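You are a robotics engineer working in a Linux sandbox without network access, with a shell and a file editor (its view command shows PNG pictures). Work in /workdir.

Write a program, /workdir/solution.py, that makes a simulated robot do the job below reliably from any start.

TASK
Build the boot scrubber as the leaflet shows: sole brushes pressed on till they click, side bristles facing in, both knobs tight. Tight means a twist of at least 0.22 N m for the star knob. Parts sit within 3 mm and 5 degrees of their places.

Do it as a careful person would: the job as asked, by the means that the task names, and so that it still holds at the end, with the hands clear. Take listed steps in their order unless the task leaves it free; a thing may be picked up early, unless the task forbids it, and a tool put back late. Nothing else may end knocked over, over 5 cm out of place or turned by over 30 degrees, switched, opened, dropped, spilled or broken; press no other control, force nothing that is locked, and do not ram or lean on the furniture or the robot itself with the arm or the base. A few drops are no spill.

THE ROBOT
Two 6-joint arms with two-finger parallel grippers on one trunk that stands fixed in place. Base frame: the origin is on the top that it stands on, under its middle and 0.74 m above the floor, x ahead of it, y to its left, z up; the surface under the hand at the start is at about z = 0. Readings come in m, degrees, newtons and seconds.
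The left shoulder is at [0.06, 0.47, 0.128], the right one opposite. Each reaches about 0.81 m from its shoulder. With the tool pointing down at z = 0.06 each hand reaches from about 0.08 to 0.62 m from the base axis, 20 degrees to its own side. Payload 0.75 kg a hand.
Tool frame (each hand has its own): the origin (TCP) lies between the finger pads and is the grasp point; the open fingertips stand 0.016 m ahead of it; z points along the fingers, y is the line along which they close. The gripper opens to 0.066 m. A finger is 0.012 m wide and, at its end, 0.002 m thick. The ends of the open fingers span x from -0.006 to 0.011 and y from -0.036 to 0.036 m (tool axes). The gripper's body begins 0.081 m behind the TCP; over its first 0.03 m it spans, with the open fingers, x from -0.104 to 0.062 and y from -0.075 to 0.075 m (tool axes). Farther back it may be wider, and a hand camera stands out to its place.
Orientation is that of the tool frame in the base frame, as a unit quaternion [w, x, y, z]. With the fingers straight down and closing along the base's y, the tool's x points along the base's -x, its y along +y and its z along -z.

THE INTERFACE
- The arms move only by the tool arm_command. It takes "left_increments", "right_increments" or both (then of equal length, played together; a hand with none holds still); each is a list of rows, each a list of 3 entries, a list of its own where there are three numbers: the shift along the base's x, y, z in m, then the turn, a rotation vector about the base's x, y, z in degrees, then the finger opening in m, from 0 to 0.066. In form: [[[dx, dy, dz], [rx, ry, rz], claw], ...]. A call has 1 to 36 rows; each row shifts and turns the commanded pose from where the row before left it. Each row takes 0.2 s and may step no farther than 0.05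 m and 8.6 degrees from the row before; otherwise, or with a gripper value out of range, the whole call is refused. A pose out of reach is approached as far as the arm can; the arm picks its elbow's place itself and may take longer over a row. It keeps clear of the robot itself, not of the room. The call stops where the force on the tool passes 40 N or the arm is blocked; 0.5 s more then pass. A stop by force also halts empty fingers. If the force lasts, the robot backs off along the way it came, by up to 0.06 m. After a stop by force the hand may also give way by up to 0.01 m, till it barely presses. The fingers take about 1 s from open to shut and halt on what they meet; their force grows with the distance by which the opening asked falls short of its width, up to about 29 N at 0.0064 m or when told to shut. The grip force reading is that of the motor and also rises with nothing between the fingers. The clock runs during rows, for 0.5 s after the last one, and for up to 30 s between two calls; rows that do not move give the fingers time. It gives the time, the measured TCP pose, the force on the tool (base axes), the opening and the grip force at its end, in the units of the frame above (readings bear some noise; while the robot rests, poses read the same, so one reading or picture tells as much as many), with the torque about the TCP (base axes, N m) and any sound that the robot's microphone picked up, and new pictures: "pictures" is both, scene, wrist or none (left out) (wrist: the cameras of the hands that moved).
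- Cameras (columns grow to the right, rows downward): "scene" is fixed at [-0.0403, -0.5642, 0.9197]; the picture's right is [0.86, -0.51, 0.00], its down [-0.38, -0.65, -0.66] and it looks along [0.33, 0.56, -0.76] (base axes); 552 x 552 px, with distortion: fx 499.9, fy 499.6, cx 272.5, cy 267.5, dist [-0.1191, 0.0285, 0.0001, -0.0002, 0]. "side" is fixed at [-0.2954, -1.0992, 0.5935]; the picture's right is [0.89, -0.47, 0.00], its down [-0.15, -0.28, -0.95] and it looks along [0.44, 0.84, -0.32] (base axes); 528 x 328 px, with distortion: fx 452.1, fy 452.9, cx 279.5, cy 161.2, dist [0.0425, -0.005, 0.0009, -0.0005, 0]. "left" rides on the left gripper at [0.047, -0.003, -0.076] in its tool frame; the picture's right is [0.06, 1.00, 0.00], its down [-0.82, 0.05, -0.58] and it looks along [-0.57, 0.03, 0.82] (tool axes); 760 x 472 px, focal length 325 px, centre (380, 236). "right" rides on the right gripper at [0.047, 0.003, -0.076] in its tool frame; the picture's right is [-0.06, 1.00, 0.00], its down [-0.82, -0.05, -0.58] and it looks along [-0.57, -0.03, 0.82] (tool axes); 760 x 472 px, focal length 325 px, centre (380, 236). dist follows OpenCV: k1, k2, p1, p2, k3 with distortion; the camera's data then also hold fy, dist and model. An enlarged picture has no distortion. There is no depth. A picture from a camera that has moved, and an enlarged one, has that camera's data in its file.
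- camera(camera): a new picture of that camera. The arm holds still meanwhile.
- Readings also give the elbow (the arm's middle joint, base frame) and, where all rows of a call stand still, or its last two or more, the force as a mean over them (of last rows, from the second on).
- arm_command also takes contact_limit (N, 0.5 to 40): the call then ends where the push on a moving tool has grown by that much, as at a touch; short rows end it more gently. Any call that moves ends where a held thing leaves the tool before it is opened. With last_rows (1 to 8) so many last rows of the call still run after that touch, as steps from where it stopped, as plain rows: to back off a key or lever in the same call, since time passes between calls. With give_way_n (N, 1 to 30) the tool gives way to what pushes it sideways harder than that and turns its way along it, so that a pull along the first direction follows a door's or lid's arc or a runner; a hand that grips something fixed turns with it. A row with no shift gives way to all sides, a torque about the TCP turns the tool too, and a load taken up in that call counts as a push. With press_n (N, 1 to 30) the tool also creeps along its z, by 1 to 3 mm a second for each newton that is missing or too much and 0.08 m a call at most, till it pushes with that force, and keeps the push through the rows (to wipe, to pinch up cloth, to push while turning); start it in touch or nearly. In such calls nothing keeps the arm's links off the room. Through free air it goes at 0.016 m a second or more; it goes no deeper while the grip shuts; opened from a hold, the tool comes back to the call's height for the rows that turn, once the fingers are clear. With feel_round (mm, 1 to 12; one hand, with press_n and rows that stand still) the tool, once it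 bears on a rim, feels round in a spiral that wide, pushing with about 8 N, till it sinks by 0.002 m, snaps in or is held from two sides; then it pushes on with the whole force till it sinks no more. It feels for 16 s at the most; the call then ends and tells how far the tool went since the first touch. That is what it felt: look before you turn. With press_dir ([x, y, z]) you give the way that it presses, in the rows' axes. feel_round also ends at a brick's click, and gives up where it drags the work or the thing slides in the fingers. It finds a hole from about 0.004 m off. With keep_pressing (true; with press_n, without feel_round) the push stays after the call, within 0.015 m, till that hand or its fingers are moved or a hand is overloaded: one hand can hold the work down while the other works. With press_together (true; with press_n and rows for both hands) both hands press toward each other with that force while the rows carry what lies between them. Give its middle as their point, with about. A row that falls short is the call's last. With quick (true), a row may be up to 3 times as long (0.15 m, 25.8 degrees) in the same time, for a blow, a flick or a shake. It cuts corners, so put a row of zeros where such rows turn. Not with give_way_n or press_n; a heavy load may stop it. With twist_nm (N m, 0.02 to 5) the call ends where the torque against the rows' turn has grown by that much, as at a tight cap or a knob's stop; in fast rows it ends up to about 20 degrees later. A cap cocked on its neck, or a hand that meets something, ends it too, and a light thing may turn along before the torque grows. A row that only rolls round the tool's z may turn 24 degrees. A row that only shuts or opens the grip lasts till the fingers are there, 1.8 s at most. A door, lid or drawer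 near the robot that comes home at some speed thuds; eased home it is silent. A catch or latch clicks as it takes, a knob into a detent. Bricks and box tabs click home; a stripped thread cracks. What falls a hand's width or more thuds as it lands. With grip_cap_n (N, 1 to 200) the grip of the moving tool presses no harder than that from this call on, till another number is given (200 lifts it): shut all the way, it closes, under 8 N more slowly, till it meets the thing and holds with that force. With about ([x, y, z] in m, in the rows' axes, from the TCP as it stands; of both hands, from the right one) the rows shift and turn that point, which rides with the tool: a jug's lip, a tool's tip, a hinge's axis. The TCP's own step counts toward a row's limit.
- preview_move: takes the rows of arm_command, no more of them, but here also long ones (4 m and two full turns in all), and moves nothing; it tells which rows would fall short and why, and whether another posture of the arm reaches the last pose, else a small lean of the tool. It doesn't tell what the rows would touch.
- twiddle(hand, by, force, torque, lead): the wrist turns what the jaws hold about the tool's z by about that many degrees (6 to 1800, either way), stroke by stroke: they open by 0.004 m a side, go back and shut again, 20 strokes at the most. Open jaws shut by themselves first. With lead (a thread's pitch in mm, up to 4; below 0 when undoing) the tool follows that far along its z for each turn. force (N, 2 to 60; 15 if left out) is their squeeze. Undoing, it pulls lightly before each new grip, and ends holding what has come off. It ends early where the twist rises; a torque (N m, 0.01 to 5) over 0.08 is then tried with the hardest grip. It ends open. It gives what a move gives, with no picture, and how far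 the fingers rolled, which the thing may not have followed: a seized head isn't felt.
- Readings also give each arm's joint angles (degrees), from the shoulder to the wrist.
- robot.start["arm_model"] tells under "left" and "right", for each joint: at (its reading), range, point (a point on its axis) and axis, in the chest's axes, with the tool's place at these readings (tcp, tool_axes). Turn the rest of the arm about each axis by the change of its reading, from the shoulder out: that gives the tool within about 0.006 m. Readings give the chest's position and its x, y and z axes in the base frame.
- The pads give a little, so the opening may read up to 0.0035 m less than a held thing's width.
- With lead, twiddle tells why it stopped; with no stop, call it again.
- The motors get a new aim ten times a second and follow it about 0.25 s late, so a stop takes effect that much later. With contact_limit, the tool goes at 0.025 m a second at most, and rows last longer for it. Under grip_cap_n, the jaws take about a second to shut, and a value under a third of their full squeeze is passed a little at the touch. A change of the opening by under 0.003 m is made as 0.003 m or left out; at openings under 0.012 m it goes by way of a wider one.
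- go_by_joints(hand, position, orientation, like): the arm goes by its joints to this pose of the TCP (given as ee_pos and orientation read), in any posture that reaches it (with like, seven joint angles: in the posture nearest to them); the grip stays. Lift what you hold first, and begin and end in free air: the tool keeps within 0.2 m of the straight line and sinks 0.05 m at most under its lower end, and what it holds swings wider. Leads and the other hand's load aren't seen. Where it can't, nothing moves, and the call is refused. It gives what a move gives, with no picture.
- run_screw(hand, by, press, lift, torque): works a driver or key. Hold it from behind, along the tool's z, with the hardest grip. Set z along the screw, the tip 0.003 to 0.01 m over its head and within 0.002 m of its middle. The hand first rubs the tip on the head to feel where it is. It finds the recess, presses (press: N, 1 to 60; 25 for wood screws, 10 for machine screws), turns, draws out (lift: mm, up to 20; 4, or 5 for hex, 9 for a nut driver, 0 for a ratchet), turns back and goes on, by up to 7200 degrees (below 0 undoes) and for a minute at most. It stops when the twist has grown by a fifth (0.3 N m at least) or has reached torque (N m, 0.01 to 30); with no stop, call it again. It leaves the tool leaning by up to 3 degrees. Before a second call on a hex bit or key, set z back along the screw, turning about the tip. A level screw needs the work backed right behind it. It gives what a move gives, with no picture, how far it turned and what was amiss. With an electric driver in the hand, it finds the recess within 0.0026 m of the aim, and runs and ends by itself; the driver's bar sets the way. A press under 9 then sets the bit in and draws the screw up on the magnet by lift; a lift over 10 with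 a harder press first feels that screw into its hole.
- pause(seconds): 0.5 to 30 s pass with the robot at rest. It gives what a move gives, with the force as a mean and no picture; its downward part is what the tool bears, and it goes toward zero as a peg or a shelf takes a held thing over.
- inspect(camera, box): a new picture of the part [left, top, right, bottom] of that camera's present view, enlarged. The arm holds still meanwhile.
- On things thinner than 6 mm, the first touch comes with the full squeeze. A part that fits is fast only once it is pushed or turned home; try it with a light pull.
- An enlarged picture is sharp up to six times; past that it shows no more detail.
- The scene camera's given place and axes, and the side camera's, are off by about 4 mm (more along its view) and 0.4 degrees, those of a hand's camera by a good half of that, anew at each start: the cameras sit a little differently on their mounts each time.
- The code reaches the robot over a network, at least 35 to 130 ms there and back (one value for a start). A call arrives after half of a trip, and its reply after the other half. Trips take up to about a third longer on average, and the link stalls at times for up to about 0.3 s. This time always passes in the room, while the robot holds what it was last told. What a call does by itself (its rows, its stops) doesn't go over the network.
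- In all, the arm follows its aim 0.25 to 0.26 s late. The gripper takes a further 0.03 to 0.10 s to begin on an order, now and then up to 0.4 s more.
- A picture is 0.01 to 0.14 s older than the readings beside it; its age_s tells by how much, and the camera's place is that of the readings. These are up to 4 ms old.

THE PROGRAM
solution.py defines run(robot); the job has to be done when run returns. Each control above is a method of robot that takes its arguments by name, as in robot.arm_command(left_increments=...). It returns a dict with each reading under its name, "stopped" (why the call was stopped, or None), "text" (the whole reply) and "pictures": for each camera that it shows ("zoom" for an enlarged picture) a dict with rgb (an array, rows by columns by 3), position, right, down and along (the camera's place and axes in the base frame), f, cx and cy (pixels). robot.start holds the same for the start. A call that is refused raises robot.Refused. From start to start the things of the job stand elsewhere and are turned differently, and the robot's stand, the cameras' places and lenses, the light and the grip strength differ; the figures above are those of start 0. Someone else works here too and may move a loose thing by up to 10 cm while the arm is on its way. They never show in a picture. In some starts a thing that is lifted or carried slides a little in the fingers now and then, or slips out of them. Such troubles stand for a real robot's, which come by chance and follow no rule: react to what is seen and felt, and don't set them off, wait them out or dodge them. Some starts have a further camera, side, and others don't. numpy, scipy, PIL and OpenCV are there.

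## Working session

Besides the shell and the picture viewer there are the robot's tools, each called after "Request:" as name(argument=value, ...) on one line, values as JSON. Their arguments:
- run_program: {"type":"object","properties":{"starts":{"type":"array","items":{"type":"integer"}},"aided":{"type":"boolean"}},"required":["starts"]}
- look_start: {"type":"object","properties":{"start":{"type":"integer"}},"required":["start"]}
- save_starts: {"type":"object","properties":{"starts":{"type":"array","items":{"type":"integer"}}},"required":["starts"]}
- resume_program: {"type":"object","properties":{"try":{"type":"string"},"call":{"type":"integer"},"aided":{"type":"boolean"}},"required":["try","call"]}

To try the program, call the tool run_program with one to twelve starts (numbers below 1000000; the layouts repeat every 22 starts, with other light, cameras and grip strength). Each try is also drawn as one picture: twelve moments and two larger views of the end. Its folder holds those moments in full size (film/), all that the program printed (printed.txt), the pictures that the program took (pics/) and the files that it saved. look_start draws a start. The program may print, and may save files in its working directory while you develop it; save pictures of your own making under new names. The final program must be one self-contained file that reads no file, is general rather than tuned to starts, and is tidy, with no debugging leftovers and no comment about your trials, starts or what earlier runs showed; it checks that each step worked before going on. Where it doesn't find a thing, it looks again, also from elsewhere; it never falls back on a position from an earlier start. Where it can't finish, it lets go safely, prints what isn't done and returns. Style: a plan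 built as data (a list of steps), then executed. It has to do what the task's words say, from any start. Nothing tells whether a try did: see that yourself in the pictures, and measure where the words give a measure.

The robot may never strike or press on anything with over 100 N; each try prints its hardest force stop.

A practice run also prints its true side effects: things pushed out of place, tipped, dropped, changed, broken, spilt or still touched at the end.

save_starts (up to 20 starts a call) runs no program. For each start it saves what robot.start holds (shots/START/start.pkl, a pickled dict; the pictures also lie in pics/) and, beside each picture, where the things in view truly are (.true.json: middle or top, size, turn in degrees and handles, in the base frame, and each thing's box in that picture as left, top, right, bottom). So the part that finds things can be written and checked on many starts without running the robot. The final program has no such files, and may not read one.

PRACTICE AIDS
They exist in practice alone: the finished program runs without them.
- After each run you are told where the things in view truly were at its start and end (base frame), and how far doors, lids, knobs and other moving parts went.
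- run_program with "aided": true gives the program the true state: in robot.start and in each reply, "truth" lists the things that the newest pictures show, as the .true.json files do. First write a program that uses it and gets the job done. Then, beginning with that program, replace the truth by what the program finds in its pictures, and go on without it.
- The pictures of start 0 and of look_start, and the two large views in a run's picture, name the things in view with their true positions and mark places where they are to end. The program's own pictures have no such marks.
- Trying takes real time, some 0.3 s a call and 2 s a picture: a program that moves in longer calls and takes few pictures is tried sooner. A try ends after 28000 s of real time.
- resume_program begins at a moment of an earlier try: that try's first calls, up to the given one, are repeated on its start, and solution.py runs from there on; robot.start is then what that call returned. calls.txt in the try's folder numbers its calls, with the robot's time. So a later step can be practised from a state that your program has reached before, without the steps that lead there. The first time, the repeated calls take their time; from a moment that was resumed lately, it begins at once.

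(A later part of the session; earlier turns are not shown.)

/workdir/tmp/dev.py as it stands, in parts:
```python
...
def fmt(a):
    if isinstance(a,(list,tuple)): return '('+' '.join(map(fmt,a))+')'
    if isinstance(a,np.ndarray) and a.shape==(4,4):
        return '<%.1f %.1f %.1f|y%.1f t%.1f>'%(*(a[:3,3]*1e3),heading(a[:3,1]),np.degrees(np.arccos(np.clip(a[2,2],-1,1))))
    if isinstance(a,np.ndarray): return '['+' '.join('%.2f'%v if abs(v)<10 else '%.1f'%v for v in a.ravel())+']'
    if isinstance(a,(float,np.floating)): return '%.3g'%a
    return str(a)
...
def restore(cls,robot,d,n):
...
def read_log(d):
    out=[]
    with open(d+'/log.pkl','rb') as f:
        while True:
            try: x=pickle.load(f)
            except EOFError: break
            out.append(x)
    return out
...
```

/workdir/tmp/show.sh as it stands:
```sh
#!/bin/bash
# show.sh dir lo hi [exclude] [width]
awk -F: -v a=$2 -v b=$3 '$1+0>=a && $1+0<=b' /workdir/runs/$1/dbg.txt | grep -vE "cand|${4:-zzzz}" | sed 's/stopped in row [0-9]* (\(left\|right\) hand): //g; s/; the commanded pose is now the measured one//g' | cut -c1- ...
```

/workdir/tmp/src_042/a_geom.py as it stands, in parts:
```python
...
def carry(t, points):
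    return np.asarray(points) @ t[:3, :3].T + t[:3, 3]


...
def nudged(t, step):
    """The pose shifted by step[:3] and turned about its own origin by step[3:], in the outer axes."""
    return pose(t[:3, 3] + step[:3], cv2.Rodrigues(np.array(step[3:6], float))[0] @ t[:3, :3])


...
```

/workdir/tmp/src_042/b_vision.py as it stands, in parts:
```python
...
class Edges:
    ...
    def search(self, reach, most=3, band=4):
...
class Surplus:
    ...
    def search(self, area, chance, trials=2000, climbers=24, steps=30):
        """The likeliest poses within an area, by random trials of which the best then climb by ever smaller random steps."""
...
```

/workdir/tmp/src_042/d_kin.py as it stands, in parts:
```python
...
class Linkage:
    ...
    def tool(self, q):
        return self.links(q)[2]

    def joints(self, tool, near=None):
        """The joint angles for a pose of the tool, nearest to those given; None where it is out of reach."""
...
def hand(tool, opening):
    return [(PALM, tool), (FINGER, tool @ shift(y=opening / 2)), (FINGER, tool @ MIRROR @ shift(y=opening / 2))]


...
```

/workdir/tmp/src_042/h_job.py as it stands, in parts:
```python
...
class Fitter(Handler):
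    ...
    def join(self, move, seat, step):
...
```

```bash
cd /workdir; tmp/show.sh 042_start99 56 215 "preview|route|in step|KEPT|stage" 140 | cut -c1-140 | head -110
```

```text
56:134 frame 0.721 [0.00 0.02 -0.00 0.00 -0.00 0.00]
58:134 seek black sole brush <487.3 474.9 18.9|y167.8 t98.3>
62:161 seek yellow sole brush <297.7 359.4 25.4|y5.1 t91.3>
62:161 ground 0.00803 [8.00 8.11 8.40 8.50] <297.6 359.3 25.2|y5.1 t91.3>
62:161 plan yellow sole brush 0
62:161 plan yellow sole brush 50 4.2 left <-18.0 0.0 22.5|y0.0 t90.0> <365.3 376.5 17.0|y120.0 t32.0> 0.066 0.052
64:171 pre <298.8 360.6 25.0|y5.1 t91.2> (0.954 0.869 0.893) [1.21 1.23 -0.26 -0.04 -0.12 -0.04]
67:177 at grip [-0.31 0.59 1.35 0.31 1.50 -0.19] [1.40 -0.10 1.90]
68:178 shut 0.0441 0.045 [-0.40 -0.80 6.00] [0.07 0.86 -1.83 0.08 0.20 0.01]
69:180 lifted 0.0441 [-0.60 0.10 -2.30]
74:198 set 2 [0.75 -0.01 2.82 0.10 -0.10 0.06] [-0.50 0.10 -0.10]
75:200 set -2 [0.82 0.31 -1.15 -0.09 -0.40 0.26] [-0.90 0.00 3.60]
76:201 set -5 [1.08 0.24 -1.38 -0.16 -0.59 0.11] [-7.80 0.60 14.1]
78:203 let go <366.8 376.7 15.8|y120.1 t31.5> [0.50 -0.40 0.70] 0
83:218 seek yellow sole brush <361.6 371.5 6.5|y119.9 t0.2>
83:218 ground 0.00803 [6.19 6.21 6.75 6.77] <361.9 371.6 7.9|y119.6 t0.2>
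83:218 plan yellow sole brush 70 -0.1 left <0.0 0.0 39.0|y180.0 t180.0> <295.6 113.5 7.9|y-5.5 t0.1> 0.054 0.043
86:230 pre <360.3 370.9 7.8|y119.6 t0.3> (0 0.87 0.928) [-1.57 -0.74 -0.05 0.03 -0.12 -0.06]
86:230 SETBACK the yellow sole brush has moved
90:239 frame 0.725 [0.03 0.05 -0.00 0.00 -0.00 -0.00]
92:239 seek yellow sole brush <396.8 393.8 9.4|y123.7 t1.2>
92:239 seek star knob <456.6 435.7 9.9|y132.9 t62.5>
96:252 seek yellow sole brush <400.2 393.2 9.0|y122.4 t0.2>
96:252 ground 0.00803 [8.88 8.96 9.10 9.18] <400.3 393.2 8.1|y122.4 t0.3>
96:252 plan yellow sole brush 70 -0.1 left <0.0 0.0 39.0|y180.0 t180.0> <295.6 113.5 7.9|y-5.5 t0.1> 0.054 0.043
98:256 pre <401.9 391.7 8.5|y122.8 t0.4> (0.702 0.93 0.887) [1.64 -1.52 0.36 0.02 -0.09 0.37]
101:262 at grip [0.62 0.81 0.00 0.01 -2.77 -1.49] [0.90 -0.50 1.40]
102:263 shut 0.0312 0.032 [1.00 -0.60 2.50] [-1.66 -0.29 -2.20 0.12 0.09 0.06]
103:265 lifted 0.0312 [-0.30 0.00 -3.10]
104:265 frame 0.726 [-0.03 -0.01 -0.00 0.01 -0.01 0.01]
109:275 measure (0.635 0.703 0.603) [-0.15 -0.48 0.17 0.04 0.19 0.13] (0.617 0.938) [-1.52 -0.06 -2.70 -0.81 -0.11 0.68]
112:281 over [-1.42 -0.54 15.9 0.02 0.05 -0.20]
113:282 lower 5 [0.84 0.75 4.98 0.10 -0.13 -0.29] [0.80 -0.20 0.60] 0.0312
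114:286 slid 6 0 [0.97 0.59 1.88 -0.15 -0.33 -0.33] [0.20 -0.40 7.20] 0.0312
115:291 slid 6 0 [0.77 0.59 1.98 -0.15 -0.33 -0.33] [0.60 0.10 6.40] 0.0312
116:293 eased [0.67 0.73 2.05 -0.13 -0.10 -0.21] [0.00 -1.20 3.50]
117:294 let go <296.2 113.7 10.1|y-5.5 t0.1> [0.00 -0.20 1.60] 0
118:297 plan yellow sole brush 10 -0.5 left <0.0 0.0 61.0|y0.0 t180.0> <296.2 113.7 10.1|y-5.5 t0.1> 0.022 0.011
125:314 press 14 [1.08 -2.98 -0.64 -0.98 -0.34 -0.14] [0.20 0.10 13.2] 0
126:317 press 22 [1.02 -2.90 -0.65 -1.45 -0.53 -0.16] [-1.50 2.70 23.2] 0
127:319 press 30 [0.94 -2.77 -0.74 -2.18 -1.05 -0.20] [-2.90 5.00 32.3] 0
128:322 press 30 [1.02 -2.68 -0.74 -2.31 -1.15 -0.21] [-1.40 4.60 30.7] 0
139:355 measure (0.72 0.861 0.686) [0.24 -0.69 0.66 -0.19 0.36 -0.11] (0.471 0.926 0.886) [-0.14 -0.36 -0.84 -0.36 1.01 -0.03]
139:355 SEAT yellow sole brush 0.789 [-1.06 -0.13 0.77 -0.09 1.14 0.02]
139:355 SETBACK a sole brush hasn't clicked home
140:355 frame 0.703 [0.10 0.05 -0.00 -0.00 0.01 -0.01]
140:355 plan yellow sole brush 10 -0.5 left <0.0 0.0 61.0|y180.0 t180.0> <295.6 114.6 8.7|y-5.5 t1.2> 0.022 0.011
145:366 press 14 [-1.55 -1.06 0.47 -0.60 0.07 -0.06] [-1.30 1.40 13.6] 0
146:369 press 22 [-1.57 -1.11 0.40 -0.86 -0.26 -0.08] [-2.60 3.90 22.7] 0
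147:372    ! arm_command None heard: snap (heard)
147:372 press 30 [-1.66 0.92 -0.41 -0.84 -0.13 -0.09] [-4.40 9.00 35.2] 1
155:392 measure (0.831 0.802 0.7) [1.84 -0.90 3.05 -0.02 0.11 -0.05] (0.67 0.896 0.92) [1.35 1.92 1.62 -0.06 -1.14 -0.15]
155:392 SEAT yellow sole brush 0.865 [-0.44 -0.14 -0.63 -0.04 0.03 -0.08]
156:392 frame 0.704 [-0.06 -0.02 0.00 -0.00 0.00 -0.00]
161:404    ! arm_command None the left upper arm leant on something, up to 32 N | hardest press of base, trunk or arm so far: 32 N (the left
162:404 seek black sole brush <275.8 440.4 24.1|y-116.9 t92.6>
162:404 ground 0 [5.05 5.88 6.15 7.51] <275.8 440.4 24.1|y-116.9 t92.6>
162:404 plan black sole brush 0
205:404 plan black sole brush 50 2.8 left <-18.0 0.0 22.5|y0.0 t90.0> <304.7 393.5 17.0|y-60.0 t32.0> 0.066 0.052
206:417    ! arm_command None the left upper arm leant on something, up to 32 N | hardest press of base, trunk or arm so far: 32 N (the left
207:417 pre <277.5 442.3 23.9|y-117.1 t92.6> (0.94 0.878 0.765) [1.75 1.94 -0.14 0.23 -0.07 -0.17]
208:419    ! arm_command None hardest press of base, trunk or arm so far: 32 N (hardest press of base, trunk or arm so far)
209:420    ! arm_command None hardest press of base, trunk or arm so far: 32 N (hardest press of base, trunk or arm so far)
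210:422    ! arm_command None hardest press of base, trunk or arm so far: 32 N (hardest press of base, trunk or arm so far)
210:422 at grip [-0.62 -0.31 0.11 3.72 -2.90 8.37] [-1.00 -0.90 1.90]
211:424    ! arm_command None hardest press of base, trunk or arm so far: 32 N (hardest press of base, trunk or arm so far)
211:424 shut 0.0441 0.045 [-0.90 0.50 4.60] [0.47 0.61 -0.70 0.10 -0.12 -0.38]
212:426    ! arm_command None hardest press of base, trunk or arm so far: 32 N (hardest press of base, trunk or arm so far)
212:426 lifted 0.0441 [-0.40 -0.30 -3.10]
213:431    ! arm_command None hardest press of base, trunk or arm so far: 32 N (hardest press of base, trunk or arm so far)
214:432    ! arm_command None hardest press of base, trunk or arm so far: 32 N (hardest press of base, trunk or arm so far)
215:434    ! arm_command None hardest press of base, trunk or arm so far: 32 N (hardest press of base, trunk or arm so far)
```

```bash
cd /workdir; tmp/show.sh 042_start99 216 262 "preview|in step|KEPT|stage|None hardest" 150 | head -60; grep -E "cand frame" runs/042_start99/dbg.txt | tail -4 | cut -c1-140; grep -l "leant\|hardest press" runs/0[34]*/dbg.txt
```

```text
216:435 set 2 [1.94 0.82 1.58 0.19 -0.43 0.15] [-1.90 0.20 -0.80]
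217:436 set -2 [0.99 0.64 -0.80 -0.29 -0.27 -0.11] [3.40 2.20 5.50]
218:438 set -5 [0.99 0.54 -0.90 -0.29 -0.27 -0.11] [1.80 2.50 11.4]
220:440 let go <305.7 393.9 16.2|y-60.1 t32.1> [0.90 -0.40 0.70] 1
224:451    ! arm_command None the left upper arm leant on something, up to 22 N | hardest press of base, trunk or arm so far: 32 N (the left upper arm
225:451 seek black sole brush <311.2 395.6 5.3|y120.3 t0.3>
225:451 ground 0.00803 [4.86 4.88 5.77 5.79] <311.1 395.3 7.8|y120.3 t0.4>
225:451 plan black sole brush 70 3.4 left <0.0 -36.0 39.0|y0.0 t180.0> <300.4 163.3 8.0|y174.5 t0.1> 0.054 0.043
226:460    ! arm_command None the left upper arm leant on something, up to 14 N | hardest press of base, trunk or arm so far: 32 N (the left upper arm
227:460 pre <309.9 397.1 7.8|y120.2 t0.4> (0.802 0.836 0.793) [-1.18 1.80 -0.02 -0.00 -0.03 -0.07]
230:465 at grip [0.62 0.11 0.01 0.09 0.42 -3.04] [0.70 -0.40 1.20]
231:466 shut 0.0312 0.032 [1.70 -1.20 3.90] [-0.42 0.69 -0.32 0.02 0.02 0.17]
232:469 lifted 0.0312 [0.50 -0.40 -2.40]
233:469 frame 0.695 [-0.02 -0.03 -0.00 -0.00 0.00 0.00]
233:469 route 3 2
235:475 route 3 1
238:477 measure (0.579 0.702 0.71) [0.14 -0.89 0.70 -0.13 0.16 0.08] (0.711 0.921) [-2.08 0.52 -0.62 -0.93 -0.28 0.28]
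241:483 over [1.33 -1.20 16.3 -0.39 -0.20 -0.13]
242:484 lower 5 [0.87 1.35 7.57 -0.18 -0.07 -0.09] [1.90 -0.20 0.80] 0.0312
243:488 slid 6 0 [0.98 1.26 1.28 -0.21 -0.16 -0.04] [0.00 1.00 8.40] 0.0312
244:493 slid 6 0 [1.08 1.18 1.36 -0.20 -0.04 -0.03] [0.10 0.30 7.20] 0.0312
245:495 eased [1.10 1.26 1.49 -0.09 -0.17 -0.15] [0.40 -0.40 1.60]
246:497 let go <301.7 163.8 9.9|y174.5 t0.2> [0.20 -0.40 1.70] 1
247:498 plan black sole brush 10 1 left <0.0 0.0 61.0|y180.0 t180.0> <301.7 163.8 9.9|y174.5 t0.2> 0.022 0.011
248:499 route 3 1
254:517 press 14 [1.05 -1.53 -0.54 -0.69 -0.27 -0.20] [0.40 1.30 14.2] 1
255:520    ! arm_command None heard: snap | hardest press of base, trunk or arm so far: 32 N (heard hardest press of base, trunk or arm so far)
255:520 press 22 [0.31 -0.59 -1.42 -1.08 -0.70 -0.24] [-3.70 3.20 23.1] 2
257:522 route 3 9
282:546   cand frame <295.7 171.2 -2.3|y62.5 t0.7> 0.0653 0.351 1.28 0.212 0 0 0 1.62
285:546   cand frame <297.2 219.3 -0.9|y3.7 t0.2> 0.629 0.614 1.23 0.709 0 0 0 3.54
285:546   cand frame <266.3 206.7 -2.7|y-154.0 t0.6> 0.0497 0.48 1.37 0.294 0 0 0 1.75
285:546   cand frame <299.6 194.7 -1.8|y74.8 t0.3> 0.0574 0.426 1.35 0.26 0 0 0 1.7
runs/042_start99/dbg.txt
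```

View /workdir/runs/042_start99/film.png

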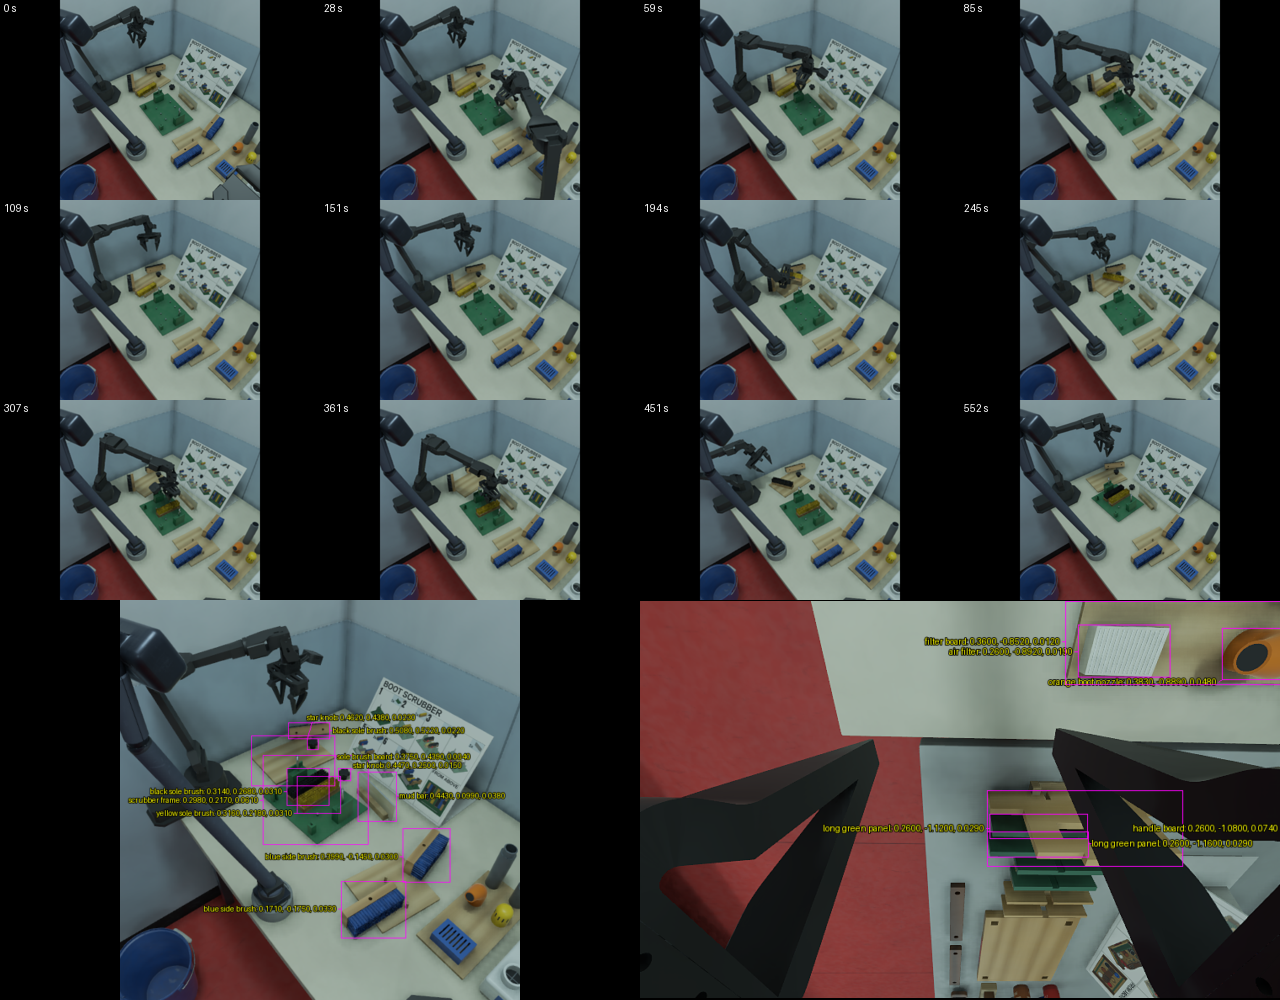

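```bash
cd /workdir; cat > tmp/t84.py <<'E'
import sys; sys.path.insert(0,'/workdir/tmp')
from dev import *
L=read_log('/workdir/runs/'+sys.argv[1])
for n in eval(sys.argv[2]):
    m,k,r=L[n]; s='left' if 'left_ee_pos' in r else None
    rows=k.get('left_increments') or k.get('right_increments') or []
    print(n,m,len(rows),{a:b for a,b in k.items() if 'increments' not in a and a not in('like','orientation','position')},*( [fmt(np.array(r['left_ee_pos'])*1e3),fmt(np.delete(r['left_joint angles'],2)),fmt(np.array(r['left_ft_force'])),r['left_opening']] if s else []),r.get('stopped') or '', [l for l in r['text'].split('\n') if 'lean' in l or 'heard' in l][:1])
E
python tmp/t84.py 042_start99 "[*range(158,163),*range(204,208),*range(222,228),*range(254,270)]" | cut -c1-260; tmp/show.sh 042_start99 255 275 "preview|in step|KEPT|stage|None hardest" 150
```

```text
158 inspect 0 {'camera': 'scene', 'box': [173, 164, 552, 543]}  []
159 arm_command 17 {} [338.3 430.0 186.5] [3.00 6.70 95.9 7.80 109.9 70.8] [-1.50 -0.10 -0.40] 0.0659  []
160 camera 0 {'camera': 'left'}  []
161 arm_command 31 {} [185.0 463.0 194.4] [7.80 -61.1 139.9 -2.90 82.4 -58.9] [5.10 4.90 1.90] 0.0659  ['the left upper arm leant on something, up to 32 N']
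162 camera 0 {'camera': 'left'}  []
204 preview_move 1 {}  []
205 preview_move 1 {}  []
206 arm_command 29 {} [253.1 443.5 92.4] [2.30 -27.5 143.3 6.10 61.6 63.9] [-0.30 0.90 0.70] 0.0659  ['the left upper arm leant on something, up to 32 N']
207 camera 0 {'camera': 'left'}  []
222 arm_command 14 {} [360.8 437.5 205.8] [-7.10 -5.20 103.4 20.4 92.3 160.5] [2.70 0.20 1.40] 0.0659  []
223 camera 0 {'camera': 'left'}  []
224 arm_command 21 {} [215.9 407.0 193.8] [8.10 -62.2 144.7 12.8 66.2 99.0] [1.30 0.70 1.00] 0.0659  ['the left upper arm leant on something, up to 22 N']
225 camera 0 {'camera': 'left'}  []
226 arm_command 31 {} [326.3 358.2 94.1] [20.6 -6.90 124.6 3.50 62.4 -38.4] [-2.80 0.40 -0.30] 0.0659  ['the left upper arm leant on something, up to 14 N']
227 camera 0 {'camera': 'left'}  []
254 arm_command 10 {'press_n': 14, 'press_dir': [0, 0, -1], 'give_way_n': 2} [301.0 161.4 70.7] [50.3 12.3 105.1 3.80 61.8 -134.5] [0.40 1.30 14.2] 0.0  []
255 arm_command 10 {'press_n': 22, 'press_dir': [0, 0, -1], 'give_way_n': 2} [300.3 162.4 69.8] [50.3 11.8 106.1 3.70 60.6 -134.6] [-3.70 3.20 23.1] 0.0  ['heard: snap']
256 arm_command 8 {} [295.9 167.1 92.7] [50.5 10.9 102.5 3.40 68.6 -134.0] [-0.20 0.10 -1.40] 0.0  []
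257 go_by_joints 0 {'hand': 'left'} [295.8 167.2 92.9] [50.5 10.9 102.5 3.40 68.6 -134.0] [-0.30 -0.40 -0.30] 0.0  []
258 arm_command 26 {} [314.7 259.8 196.4] [24.4 -12.2 113.6 27.1 71.2 -76.9] [1.60 0.50 -0.70] 0.0659  []
259 camera 0 {'camera': 'left'}  []
260 arm_command 25 {} [215.9 74.4 159.9] [83.0 26.1 74.9 -33.0 100.9 -132.0] [-0.40 4.20 -1.20] 0.0659  []
261 camera 0 {'camera': 'left'}  []
262 arm_command 36 {} [321.2 333.7 273.9] [27.8 -10.7 93.1 -0.50 99.2 7.40] [2.90 -1.10 1.70] 0.0659  []
263 arm_command 11 {} [314.5 355.5 282.8] [22.1 -14.9 95.5 2.90 98.7 22.5] [2.20 -2.00 2.00] 0.0659  []
264 inspect 0 {'camera': 'scene', 'box': [216, 228, 365, 378]}  []
265 inspect 0 {'camera': 'scene', 'box': [216, 228, 365, 378]}  []
266 inspect 0 {'camera': 'scene', 'box': [106, 90, 405, 388]}  []
267 inspect 0 {'camera': 'scene', 'box': [173, 164, 552, 543]}  []
268 inspect 0 {'camera': 'scene', 'box': [216, 228, 365, 378]}  []
269 inspect 0 {'camera': 'scene', 'box': [106, 90, 405, 388]}  []
255:520    ! arm_command None heard: snap | hardest press of base, trunk or arm so far: 32 N (heard hardest press of base, trunk or arm so far)
255:520 press 22 [0.31 -0.59 -1.42 -1.08 -0.70 -0.24] [-3.70 3.20 23.1] 2
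257:522 route 3 9
264:546 measure (0.0341 0.0256 0.0214) [2.94 2.20 -1.29 -0.32 -0.24 -1.24] (0.00799 0 0.0129) [-3.07 0.66 -0.03 1.03 -1.32 0.33]
264:546 SETBACK the frame has moved
265:546 frame 0.0216 [2.80 2.40 0.00 0.00 -0.00 -2.07]
267:546 seek frame None
267:546 SETBACK the frame wasn't found
268:546 frame 0.0187 [4.88 2.69 -0.00 -0.02 -0.00 -1.31]
270:546 seek frame None
270:546 SETBACK the frame wasn't found
271:546 frame 0.0238 [4.65 3.68 0.01 0.01 -0.01 -2.27]
273:546 seek frame None
273:546 SETBACK the frame wasn't found
274:546 frame 0.0222 [2.71 2.44 0.00 -0.00 -0.00 -2.11]
```

```bash
cd /workdir; n=$(grep -m1 SETBACK runs/042_start89/dbg.txt | cut -d: -f1); tmp/show.sh 042_start89 $((n-22)) $((n+30)) "preview|in step|KEPT|stage|route" 140 | head -40; echo; grep -E "press |snap|SEAT yel|SEAT bla|eased|let go" runs/042_start91/dbg.txt | head -48 | cut -c1-110
```

```text
135:313 measure (0.584 0.706 0.821) [0.02 0.09 0.39 -0.06 0.04 -0.02] (0.739 0.878) [0.13 0.50 -2.36 -1.51 0.49 0.25]
138:319 over [0.32 -0.66 15.8 0.05 0.00 0.15]
139:321 lower 5 [0.52 0.09 5.90 -0.16 -0.04 -0.14] [1.10 0.00 0.80] 0.0311
140:325 slid 6 0 [0.65 0.31 1.20 -0.14 -0.17 -0.12] [-0.30 0.80 7.50] 0.0311
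141:329 slid 6 0 [0.65 0.21 1.20 -0.14 -0.16 -0.12] [-0.40 0.90 6.40] 0.0311
142:332 eased [0.64 0.31 1.39 -0.03 -0.15 -0.12] [1.20 -1.00 2.00]
143:333 let go <323.8 155.3 9.7|y-176.2 t0.2> [0.60 0.40 1.20] 1
144:335 plan black sole brush 10 0.9 left <0.0 0.0 61.0|y0.0 t180.0> <323.8 155.3 9.7|y-176.2 t0.2> 0.022 0.011
150:346    ! arm_command None heard: snap (heard)
150:346 press 14 [-0.07 -0.75 -1.23 -0.52 -0.61 -0.05] [-1.20 1.40 12.6] 2
153:351    ! arm_command the force on the tool passed its limit at 40 N (the readings are from after the stop) the force on the tool passed 
153:351 SETBACK the left arm was stopped: the force on the tool passed its limit at 40 N (the readings are from after the stop)
158:358 frame 0.225 [-5.45 2.43 0.01 -0.02 0.00 -6.91]
160:358 seek frame <305.8 154.9 -0.5|y-2.9 t0.1>
168:383 measure (0.914 0.781 0.687) [1.66 2.03 1.47 0.00 -0.24 0.01] (0.57 0.638 0.702) [-2.49 1.63 1.93 0.37 -0.01 -0.03]
168:383 SEAT black sole brush 0.663 [-0.37 0.13 0.37 0.14 -0.02 -0.05]
169:383 frame 0.64 [-0.14 0.56 0.01 -0.03 -0.02 0.02]
171:383 seek black sole brush <238.8 386.3 21.7|y3.3 t85.7>
175:393 seek black sole brush <238.7 384.5 25.1|y4.2 t92.2>
175:393 ground 0.00872 [6.68 7.36 7.97 8.17] <238.6 384.5 26.2|y4.3 t92.2>
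175:393 plan black sole brush 0
183:393 plan black sole brush 50 4 left <-18.0 0.0 22.5|y0.0 t90.0> <373.5 339.7 17.7|y-30.0 t32.0> 0.066 0.052

81:196 eased [-0.29 0.95 2.32 -0.72 -0.03 -0.15] [0.10 0.50 0.80]
82:198 let go <294.9 105.5 10.7|y-177.8 t0.6> [-0.40 -1.60 0.50] 0
90:217 press 14 [0.77 -2.70 -0.62 -0.47 -0.17 -0.25] [0.30 -0.20 14.2] 0
91:220 press 22 [0.81 -4.38 -0.92 -1.14 -0.54 -0.23] [-2.40 4.20 23.6] 0
92:222 press 30 [1.64 -5.46 -0.83 -1.82 -1.02 -0.22] [-3.50 3.50 30.2] 0
93:225 press 30 [1.65 -5.45 -0.84 -1.93 -1.13 -0.22] [-2.10 3.20 30.3] 0
102:251 SEAT yellow sole brush 0.832 [-1.53 -0.28 1.26 0.12 2.89 -0.08]
108:263 press 14 [0.68 -2.80 0.85 -0.67 -0.21 0.15] [0.10 -1.80 16.3] 0
109:265 press 22 [0.71 -2.79 0.85 -1.36 -0.46 -0.07] [-1.90 1.30 22.2] 0
110:268 press 30 [1.04 -3.05 0.81 -1.96 0.22 -0.29] [-3.20 6.10 25.9] 0
111:271 press 30 [1.04 -2.95 0.81 -1.96 0.22 -0.29] [-2.30 2.30 29.6] 0
119:290 SEAT yellow sole brush 0.822 [-1.03 0.41 0.69 -0.02 1.80 0.13]
125:301 press 14 [-0.28 -0.77 1.77 -0.27 -0.33 0.07] [-1.10 0.90 14.6] 0
126:304 press 22 [-0.06 -1.16 1.67 -0.61 -0.57 -0.04] [-2.10 2.60 22.0] 0
127:306 press 30 [0.67 -1.50 1.52 -1.20 -0.13 -0.15] [-2.70 6.00 35.0] 0
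128:309 press 30 [0.68 -1.40 1.42 -1.32 -0.13 -0.15] [-3.40 5.50 32.1] 0
136:328 SEAT yellow sole brush 0.835 [-1.64 0.19 0.39 -0.10 2.54 -0.06]
142:339 press 14 [0.54 -2.46 1.89 -0.44 -0.65 -0.22] [0.10 0.50 14.4] 0
143:342 press 22 [0.66 -2.48 1.81 -0.91 -0.43 -0.32] [-1.10 2.00 22.9] 0
144:344 press 30 [0.88 -2.51 1.75 -1.27 -0.10 -0.43] [-2.20 3.40 21.3] 0
145:347 press 30 [0.99 -2.33 1.67 -1.51 0.12 -0.42] [-1.90 3.60 26.9] 0
146:349    ! arm_command None heard: snap (heard)
153:368 SEAT yellow sole brush 0.855 [-0.59 0.34 -0.92 -0.15 0.89 0.14]
175:405 let go <328.9 339.9 16.6|y-29.6 t31.8> [-1.30 -0.50 0.30] 1
200:456 eased [0.46 0.52 0.86 -0.28 0.12 0.10] [3.40 -1.20 0.70]
201:458 let go <293.5 155.0 9.5|y-177.6 t0.4> [-0.30 1.00 0.00] 1
209:479    ! arm_command None heard: snap (heard)
209:479 press 14 [0.67 -1.02 -0.16 -0.64 -0.08 0.19] [-1.00 -0.10 13.6] 2
218:504 SEAT black sole brush 0.779 [-0.13 0.00 0.38 0.00 0.22 -0.18]
240:548 let go <316.8 381.3 16.8|y-44.6 t31.3> [1.50 0.30 -0.20] 2
265:602 eased [0.63 0.95 0.70 -0.42 -0.06 0.13] [-2.30 3.10 1.40]
266:605 let go <297.5 55.3 9.3|y-177.5 t0.4> [-1.80 -0.90 -1.40] 2
274:625    ! arm_command None heard: snap (heard)
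274:625 press 14 [2.01 -1.30 0.29 -0.79 -0.43 -0.12] [-0.30 1.20 12.2] 3
283:652 SEAT black sole brush 0.806 [-0.53 0.22 0.81 0.03 0.93 0.04]
313:719 eased [0.27 -1.00 1.43 -2.28 -0.80 0.06] [0.00 -2.30 1.60]
314:720 let go <189.9 99.7 9.3|y2.4 t2.3> [-0.30 0.70 0.00] 3
346:794 let go <197.1 -162.0 23.6|y-105.1 t0.6> [0.10 -1.10 -0.80] 0
374:862 eased [0.39 2.08 -0.52 -0.12 -1.17 -0.61] [-0.70 1.30 0.40]
375:863 let go <292.1 206.4 84.8|y1.8 t1.1> [-0.20 -0.10 0.90] 3
410:942 eased [-0.30 -0.43 0.51 0.61 -0.29 0.21] [0.80 3.60 -2.70]
411:943 let go <297.9 5.2 85.4|y-177.4 t0.6> [0.20 2.20 -0.40] 0
448:1018 let go <291.9 204.8 117.4|y62.4 t0.9> [-0.40 0.90 -0.60] 3
542:1287 let go <426.4 399.1 9.2|y-90.2 t0.5> [-0.80 0.60 0.50] 3
568:1335 let go <298.5 5.1 117.2|y-17.6 t1.4> [-0.70 2.80 -1.30] 3
```

```bash
cd /workdir; cat > tmp/t85.py <<'E'
import sys,glob; sys.path.insert(0,'/workdir/tmp')
from dev import *
for d in sorted(glob.glob('/workdir/runs/0[34]*')):
    if not os.path.exists(d+'/log.pkl'): continue
    o=set()
    for x in read_log(d)[1:]:
        r=x[2]
        for s in ('left','right'):
            if s+'_joint angles' in r:
                q=np.delete(r[s+'_joint angles'],2)
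                if q[1]<-50: o.add((s[0],*np.round(q[:3]).astype(int).tolist(),'!' if 'leant' in r['text'] else ''))
    if o: print(d[14:],sorted(o,key=lambda t:t[2])[:4])
E
python tmp/t85.py
```

```text
030_start26 [('l', -12, -55, 139, '')]
030_start33 [('l', 7, -55, 136, '')]
038_start46 [('l', -6, -58, 139, '')]
038_start57 [('l', 12, -56, 140, '')]
038_start58 [('l', -6, -51, 138, '')]
038_start64 [('l', 0, -56, 139, '')]
039_start71 [('l', 11, -54, 137, ''), ('l', 11, -53, 136, '')]
039_start79 [('l', 12, -56, 140, '')]
040_start35 [('l', 12, -56, 140, '')]
042_start99 [('l', 8, -62, 145, '!'), ('l', 8, -61, 140, '!')]
```

View /workdir/start0/pics/000_side.png

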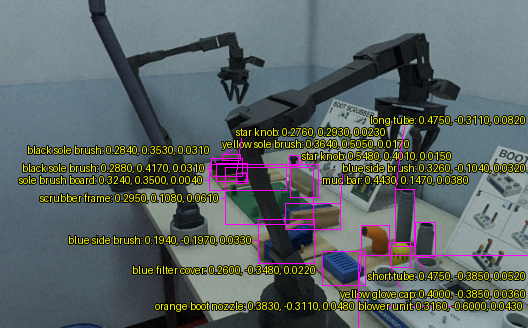

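```bash
cd /workdir; cat > tmp/t86.py <<'E'
import sys,glob,re; sys.path.insert(0,'/workdir/tmp')
import numpy as np
for d in sorted(sum([glob.glob('/workdir/runs/%s_*'%r) for r in sys.argv[1:]],[])):
    yaw=None; out=[]; clicks=0
    for l in open(d+'/dbg.txt'):
        m=re.search(r'plan (\w+) sole brush 10 \S+ (\w+) <.*t(\S+)> <.*\|y(\S+) t(\S+)>',l)
        if m: yaw=np.radians(float(m[4])); out.append('\n  %s %s t%s:'%(m[1][0],m[2][0],m[3]))
        m=re.search(r'press (\d+) \[(.*)\] \[(.*)\] (\d)',l)
        if m:
            e=np.array(m[2].split(),float); f=np.array(m[3].split(),float); al=np.array([np.cos(yaw),np.sin(yaw)]); ac=np.array([np.sin(yaw),-np.cos(yaw)])
            out.append(' [%s ac%.1f z%.1f r%.1f f%.0f/%.0f]'%(m[1],e[:2]@ac,e[2],e[3:5]@al,f[:2]@ac,f[2]))
        if 'heard: snap' in l: out.append(' *')
        m=re.search(r'SEAT \w+ sole brush \S+ \[(.*)\]',l)
        if m: e=m[1].split(); out.append(' seat x%s z%s ry%s'%(e[0],e[2],e[4]))
    print(d[14:],''.join(out))
E
python tmp/t86.py 040 042 | cut -c1-200; python tmp/t84.py 042_start91 "range(84,95)" | cut -c1-170;  python tmp/t84.py 042_start89 "range(149,158)" | cut -c1-170
```

```text
040_start27  * seat x-0.26 z-0.68 ry-0.17
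  b l t180.0: * [14 ac-1.8 z-0.6 r0.6 f2/12] seat x-0.21 z0.46 ry-0.15
  b l t180.0: [14 ac-1.2 z-0.3 r0.5 f-1/14] * [22 ac-0.9 z-1.3 r1.0 f5/25] seat x-0.81 z0.44 ry0.89
84 go_by_joints 0 {'hand': 'left'} [306.9 110.1 87.4] [50.9 23.2 85.7 10.5 77.6 49.9] [2.20 -1.90 0.90] 0.0432  []
85 arm_command 36 {} [297.6 108.1 109.4] [57.1 16.8 90.5 -0.90 71.8 -120.6] [1.30 -1.90 -0.70] 0.0  []
86 arm_command 2 {} [297.5 108.0 109.6] [57.1 16.7 90.5 -0.90 71.9 -120.6] [1.00 -1.20 -0.10] 0.0  []
87 arm_command 7 {} [297.8 107.4 91.3] [57.2 18.1 92.2 -1.00 69.0 -120.9] [-0.10 -1.00 1.10] 0.0  []
88 arm_command 5 {} [297.1 107.7 78.8] [57.2 19.1 93.2 -1.10 67.4 -120.9] [-0.70 0.00 1.90] 0.0  []
89 arm_command 5 {} [297.7 106.8 69.4] [57.3 19.9 93.9 -1.10 65.8 -120.9] [0.40 -0.60 6.20] 0.0  []
90 arm_command 10 {'press_n': 14, 'press_dir': [0, 0, -1], 'give_way_n': 2} [298.5 105.0 68.9] [57.3 19.9 94.0 -1.00 65.1 -120.9] [0.30 -0.20 14.2] 0.0  []
91 arm_command 10 {'press_n': 22, 'press_dir': [0, 0, -1], 'give_way_n': 2} [298.5 103.3 68.6] [57.3 19.7 94.3 -0.90 64.2 -120.9] [-2.40 4.20 23.6] 0.0  []
92 arm_command 10 {'press_n': 30, 'press_dir': [0, 0, -1], 'give_way_n': 2} [299.3 102.2 68.7] [57.3 19.3 94.9 -0.90 63.0 -120.9] [-3.50 3.50 30.2] 0.0  []
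93 arm_command 10 {'press_n': 30, 'press_dir': [0, 0, -1], 'give_way_n': 2} [299.3 102.2 68.7] [57.3 19.3 95.0 -0.90 62.9 -120.9] [-2.10 3.20 30.3] 0.0  []
94 arm_command 8 {} [293.3 116.0 81.3] [57.2 19.2 92.5 -1.30 71.1 -120.5] [-0.40 0.80 -1.90] 0.0  []
149 arm_command 5 {} [325.5 158.3 69.5] [50.4 16.0 99.9 -1.80 64.3 57.6] [-0.40 -0.10 3.90] 0.0  []
150 arm_command 10 {'press_n': 14, 'press_dir': [0, 0, -1], 'give_way_n': 2} [325.9 158.3 68.5] [50.4 15.8 100.3 -2.10 63.6 57.7] [-1.20 1.40 12.6] 0.0  ['heard: snap']
151 arm_command 8 {} [322.7 162.3 92.9] [50.2 14.7 97.0 -1.60 70.6 57.1] [0.30 -0.20 -1.90] 0.0  []
152 go_by_joints 0 {'hand': 'left'} [323.4 161.5 93.2] [50.2 14.7 97.0 -1.60 70.3 57.1] [1.20 -1.10 0.50] 0.0  []
153 arm_command 19 {} [326.2 204.1 99.1] [42.9 10.6 101.8 4.10 72.0 46.1] [-1.20 1.80 -0.20] 0.0386 stopped in row 4 (left hand): the force on the tool passed its limit a
154 arm_command 3 {} [327.1 202.5 100.5] [43.1 10.6 101.5 4.00 72.0 46.1] [-0.90 2.30 -0.30] 0.0655  []
155 arm_command 5 {} [331.5 201.8 145.6] [42.8 9.10 94.5 3.60 81.1 46.4] [-0.20 -0.40 -2.40] 0.0655  []
156 go_by_joints 0 {'hand': 'left'} [332.2 201.2 145.1] [42.9 9.10 94.6 3.40 80.8 46.4] [1.80 -1.90 0.40] 0.0655  []
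157 arm_command 11 {} [319.7 364.7 283.9] [23.2 -14.4 94.8 -1.60 99.3 26.5] [2.40 -1.20 -0.60] 0.0655  []AttributeError: 'NoneType' object has no attribute 'cos'

The above exception was the direct cause of the following exception:

Traceback (most recent call last):
  File "/workdir/tmp/t86.py", line 10, in <module>
    e=np.array(m[2].split(),float); f=np.array(m[3].split(),float); al=np.array([np.cos(yaw),np.sin(yaw)]); ac=np.array([np.sin(yaw),-np.cos(yaw)])
                                                                                 ~~~~~~^^^^^
TypeError: loop of ufunc does not support argument 0 of type NoneType which has no callable cos method
```

```bash
cd /workdir; cat > tmp/t87.py <<'E'
import sys; sys.path.insert(0,'/workdir/tmp')
from dev import *
import dev,io; dev.LOG=io.StringIO()
for d,n in (('042_start89',153),('042_start99',258)):
    L=read_log('/workdir/runs/'+d); k=max(int(f[1:-4]) for f in os.listdir('/workdir/runs/'+d) if f[0]=='k' and int(f[1:-4])<n)
    class R: start=L[n-1][2]
    b,m=restore(Fitter,R,d,k); a=b.left; p=a.linkage.tool(a.q); o=[]
    for row in [None]+L[n][1]['left_increments'][:9]:
        if row: p=nudged(p,np.r_[row[0],np.radians(row[1])])
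        t=a.linkage.tool(a.linkage.joints(p,a.q)+a.zeros)
        o.append('%s %.0f/%.0f'%(fmt(t[:3,3]*1e3),*[1e3*FRAME.shape.gap(b.frame.place,np.vstack([carry(pl,s.probes) for s,pl in hand(t,w)])) for w in (0,.066)]))
    print(d,*o,sep='\n  ')
E
python tmp/t87.py; sed -i 's/sole brush 10 /sole brush \\d+ /; s/(\\w+) <.\*t(/(\\w+) <0.0 0.0 61.*?t(/' tmp/t86.py; sed -i "s/<0.0 0.0 61\.\*?t(/<\\\\S+ \\\\S+ (?:6\\\\d|59).*?t(/" tmp/t86.py; python tmp/t86.py 040 042 | cut -c1-200
```

```text
042_start89
  [320.8 157.7 94.1] 14/-3
  [336.2 200.5 101.6] -3/11
  [345.3 240.8 103.5] 11/6
  [348.9 277.3 105.5] 30/17
  [348.4 308.7 107.3] 30/30
  [345.3 334.3 109.0] 30/30
  [341.3 353.9 110.3] 30/30
  [337.5 367.5 111.4] 30/30
  [334.8 375.6 112.0] 30/30
  [333.9 378.2 112.2] 30/30
042_start99
  [298.2 168.6 92.6] 13/-2
  [305.8 184.8 96.1] 4/1
  [313.3 201.0 99.5] -3/9
  [320.1 215.8 101.0] -3/15
  [326.9 230.6 102.4] 3/11
  [332.0 244.9 103.8] 10/8
  [337.2 259.3 105.3] 18/9
  [340.9 272.6 106.7] 25/15
  [344.6 286.0 108.1] 30/25
  [349.4 310.0 110.7] 30/30
040_start27  * seat x-0.26 z-0.68 ry-0.17
  b l t180.0: * [14 ac-1.8 z-0.6 r0.6 f2/12] seat x-0.21 z0.46 ry-0.15
  b l t180.0: [14 ac-1.2 z-0.3 r0.5 f-1/14] * [22 ac-0.9 z-1.3 r1.0 f5/25] seat x-0.81 z0.44 ry0.89
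040_start35 
  y l t180.0: * [14 ac0.4 z-1.1 r0.0 f-1/13] seat x-0.69 z0.05 ry0.97
  b l t180.0: [14 ac1.6 z1.4 r-0.4 f0/14] * [22 ac0.8 z0.6 r-0.6 f-3/25] seat x-0.80 z0.03 ry0.71
  b l t180.0: * [14 ac0.7 z1.0 r-0.2 f0/15] seat x-0.23 z-1.09 ry-1.25
040_start36  * seat x-0.93 z0.73 ry2.63
  b l t180.0: * [14 ac-2.5 z-1.1 r0.9 f2/15] seat x-0.49 z0.09 ry0.15
  b l t180.0: * seat x-0.18 z0.82 ry0.94
040_start37 
  y l t180.0: * [14 ac1.6 z-0.1 r-0.3 f-1/19] seat x0.52 z-0.55 ry-0.15
  b l t180.0: * [14 ac1.0 z-0.9 r-0.1 f-1/14] seat x1.10 z-0.72 ry0.29
  b l t180.0: [14 ac0.8 z1.5 r-0.2 f0/14] * [22 ac0.2 z0.7 r-0.4 f-1/21] seat x0.48 z0.90 ry-2.05
040_start43 
  y l t180.0: [14 ac1.2 z2.3 r-0.3 f-0/15] * [22 ac1.1 z1.3 r-0.6 f-3/21] seat x-0.32 z-0.47 ry-0.58
  b l t180.0: [14 ac1.7 z0.9 r-0.3 f1/15] * [22 ac1.4 z-0.1 r-0.7 f-3/22] seat x-1.03 z-0.08 ry0.85
  b l t180.0: [14 ac0.2 z2.8 r-0.2 f0/16] * [22 ac0.2 z1.8 r-0.3 f-0/17] seat x-0.26 z-0.40 ry0.15
042_start100 
  y l t180.0: * [14 ac-1.1 z-3.0 r-0.2 f-3/24] seat x0.09 z-0.24 ry0.42
  b l t180.0: * [14 ac0.9 z-2.2 r-0.2 f-1/13] seat x1.50 z-0.44 ry-1.37
  b l t180.0: * [14 ac0.3 z-2.8 r-0.1 f-1/24] seat x0.37 z0.30 ry-0.47
042_start89  * seat x-0.50 z-0.16 ry0.89
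  b l t180.0: * [14 ac-0.7 z-1.2 r0.6 f1/13] seat x-0.37 z0.37 ry-0.02
  b l t180.0: * [14 ac-0.4 z-0.1 r0.4 f4/13] seat x-0.16 z0.71 ry0.78
042_start91 
  y l t180.0: [14 ac-2.7 z-0.6 r0.5 f-0/14] [22 ac-4.4 z-0.9 r1.2 f4/24] [30 ac-5.5 z-0.8 r1.9 f4/30] [30 ac-5.5 z-0.8 r2.0 f3/30] seat x-1.53 z1.26 ry2.89
  y l t180.0: [14 ac-2.8 z0.8 r0.7 f-2/16] [22 ac-2.8 z0.8 r1.4 f1/22] [30 ac-3.1 z0.8 r1.9 f6/26] [30 ac-3.0 z0.8 r1.9 f2/30] seat x-1.03 z0.69 ry1.80
  y l t180.0: [14 ac-0.8 z1.8 r0.3 f1/15] [22 ac-1.2 z1.7 r0.6 f3/22] [30 ac-1.5 z1.5 r1.2 f6/35] [30 ac-1.4 z1.4 r1.3 f6/32] seat x-1.64 z0.39 ry2.54
  y l t180.0: [14 ac-2.5 z1.9 r0.5 f0/14] [22 ac-2.5 z1.8 r0.9 f2/23] [30 ac-2.5 z1.8 r1.3 f3/21] [30 ac-2.4 z1.7 r1.5 f4/27] * seat x-0.59 z-0.92 ry0.89
  b l t180.0: * [14 ac-1.0 z-0.2 r0.6 f-0/14] seat x-0.13 z0.38 ry0.22
  b l t180.0: * [14 ac-1.4 z0.3 r0.8 f1/12] seat x-0.53 z0.81 ry0.93
042_start97  * seat x0.59 z-0.14 ry-0.42
  b l t180.0: * [14 ac0.9 z1.3 r-0.4 f-2/14] seat x0.66 z-0.07 ry-0.53
  b l t180.0: * seat x0.18 z0.44 ry-1.06
042_start99 
  y l t180.0: [14 ac2.9 z-0.6 r-0.9 f-0/13] [22 ac2.8 z-0.7 r-1.4 f-3/23] [30 ac2.7 z-0.7 r-2.1 f-5/32] [30 ac2.6 z-0.7 r-2.2 f-4/31] seat x-1.06 z0.77 ry1.14
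  y l t180.0: [14 ac1.2 z0.5 r-0.6 f-1/14] [22 ac1.3 z0.4 r-0.8 f-4/23] * [30 ac-0.8 z-0.4 r-0.8 f-9/35] seat x-0.44 z-0.63 ry0.03
  b l t180.0: [14 ac-1.4 z-0.5 r0.7 f1/14] * [22 ac-0.6 z-1.4 r1.0 f3/23]
```

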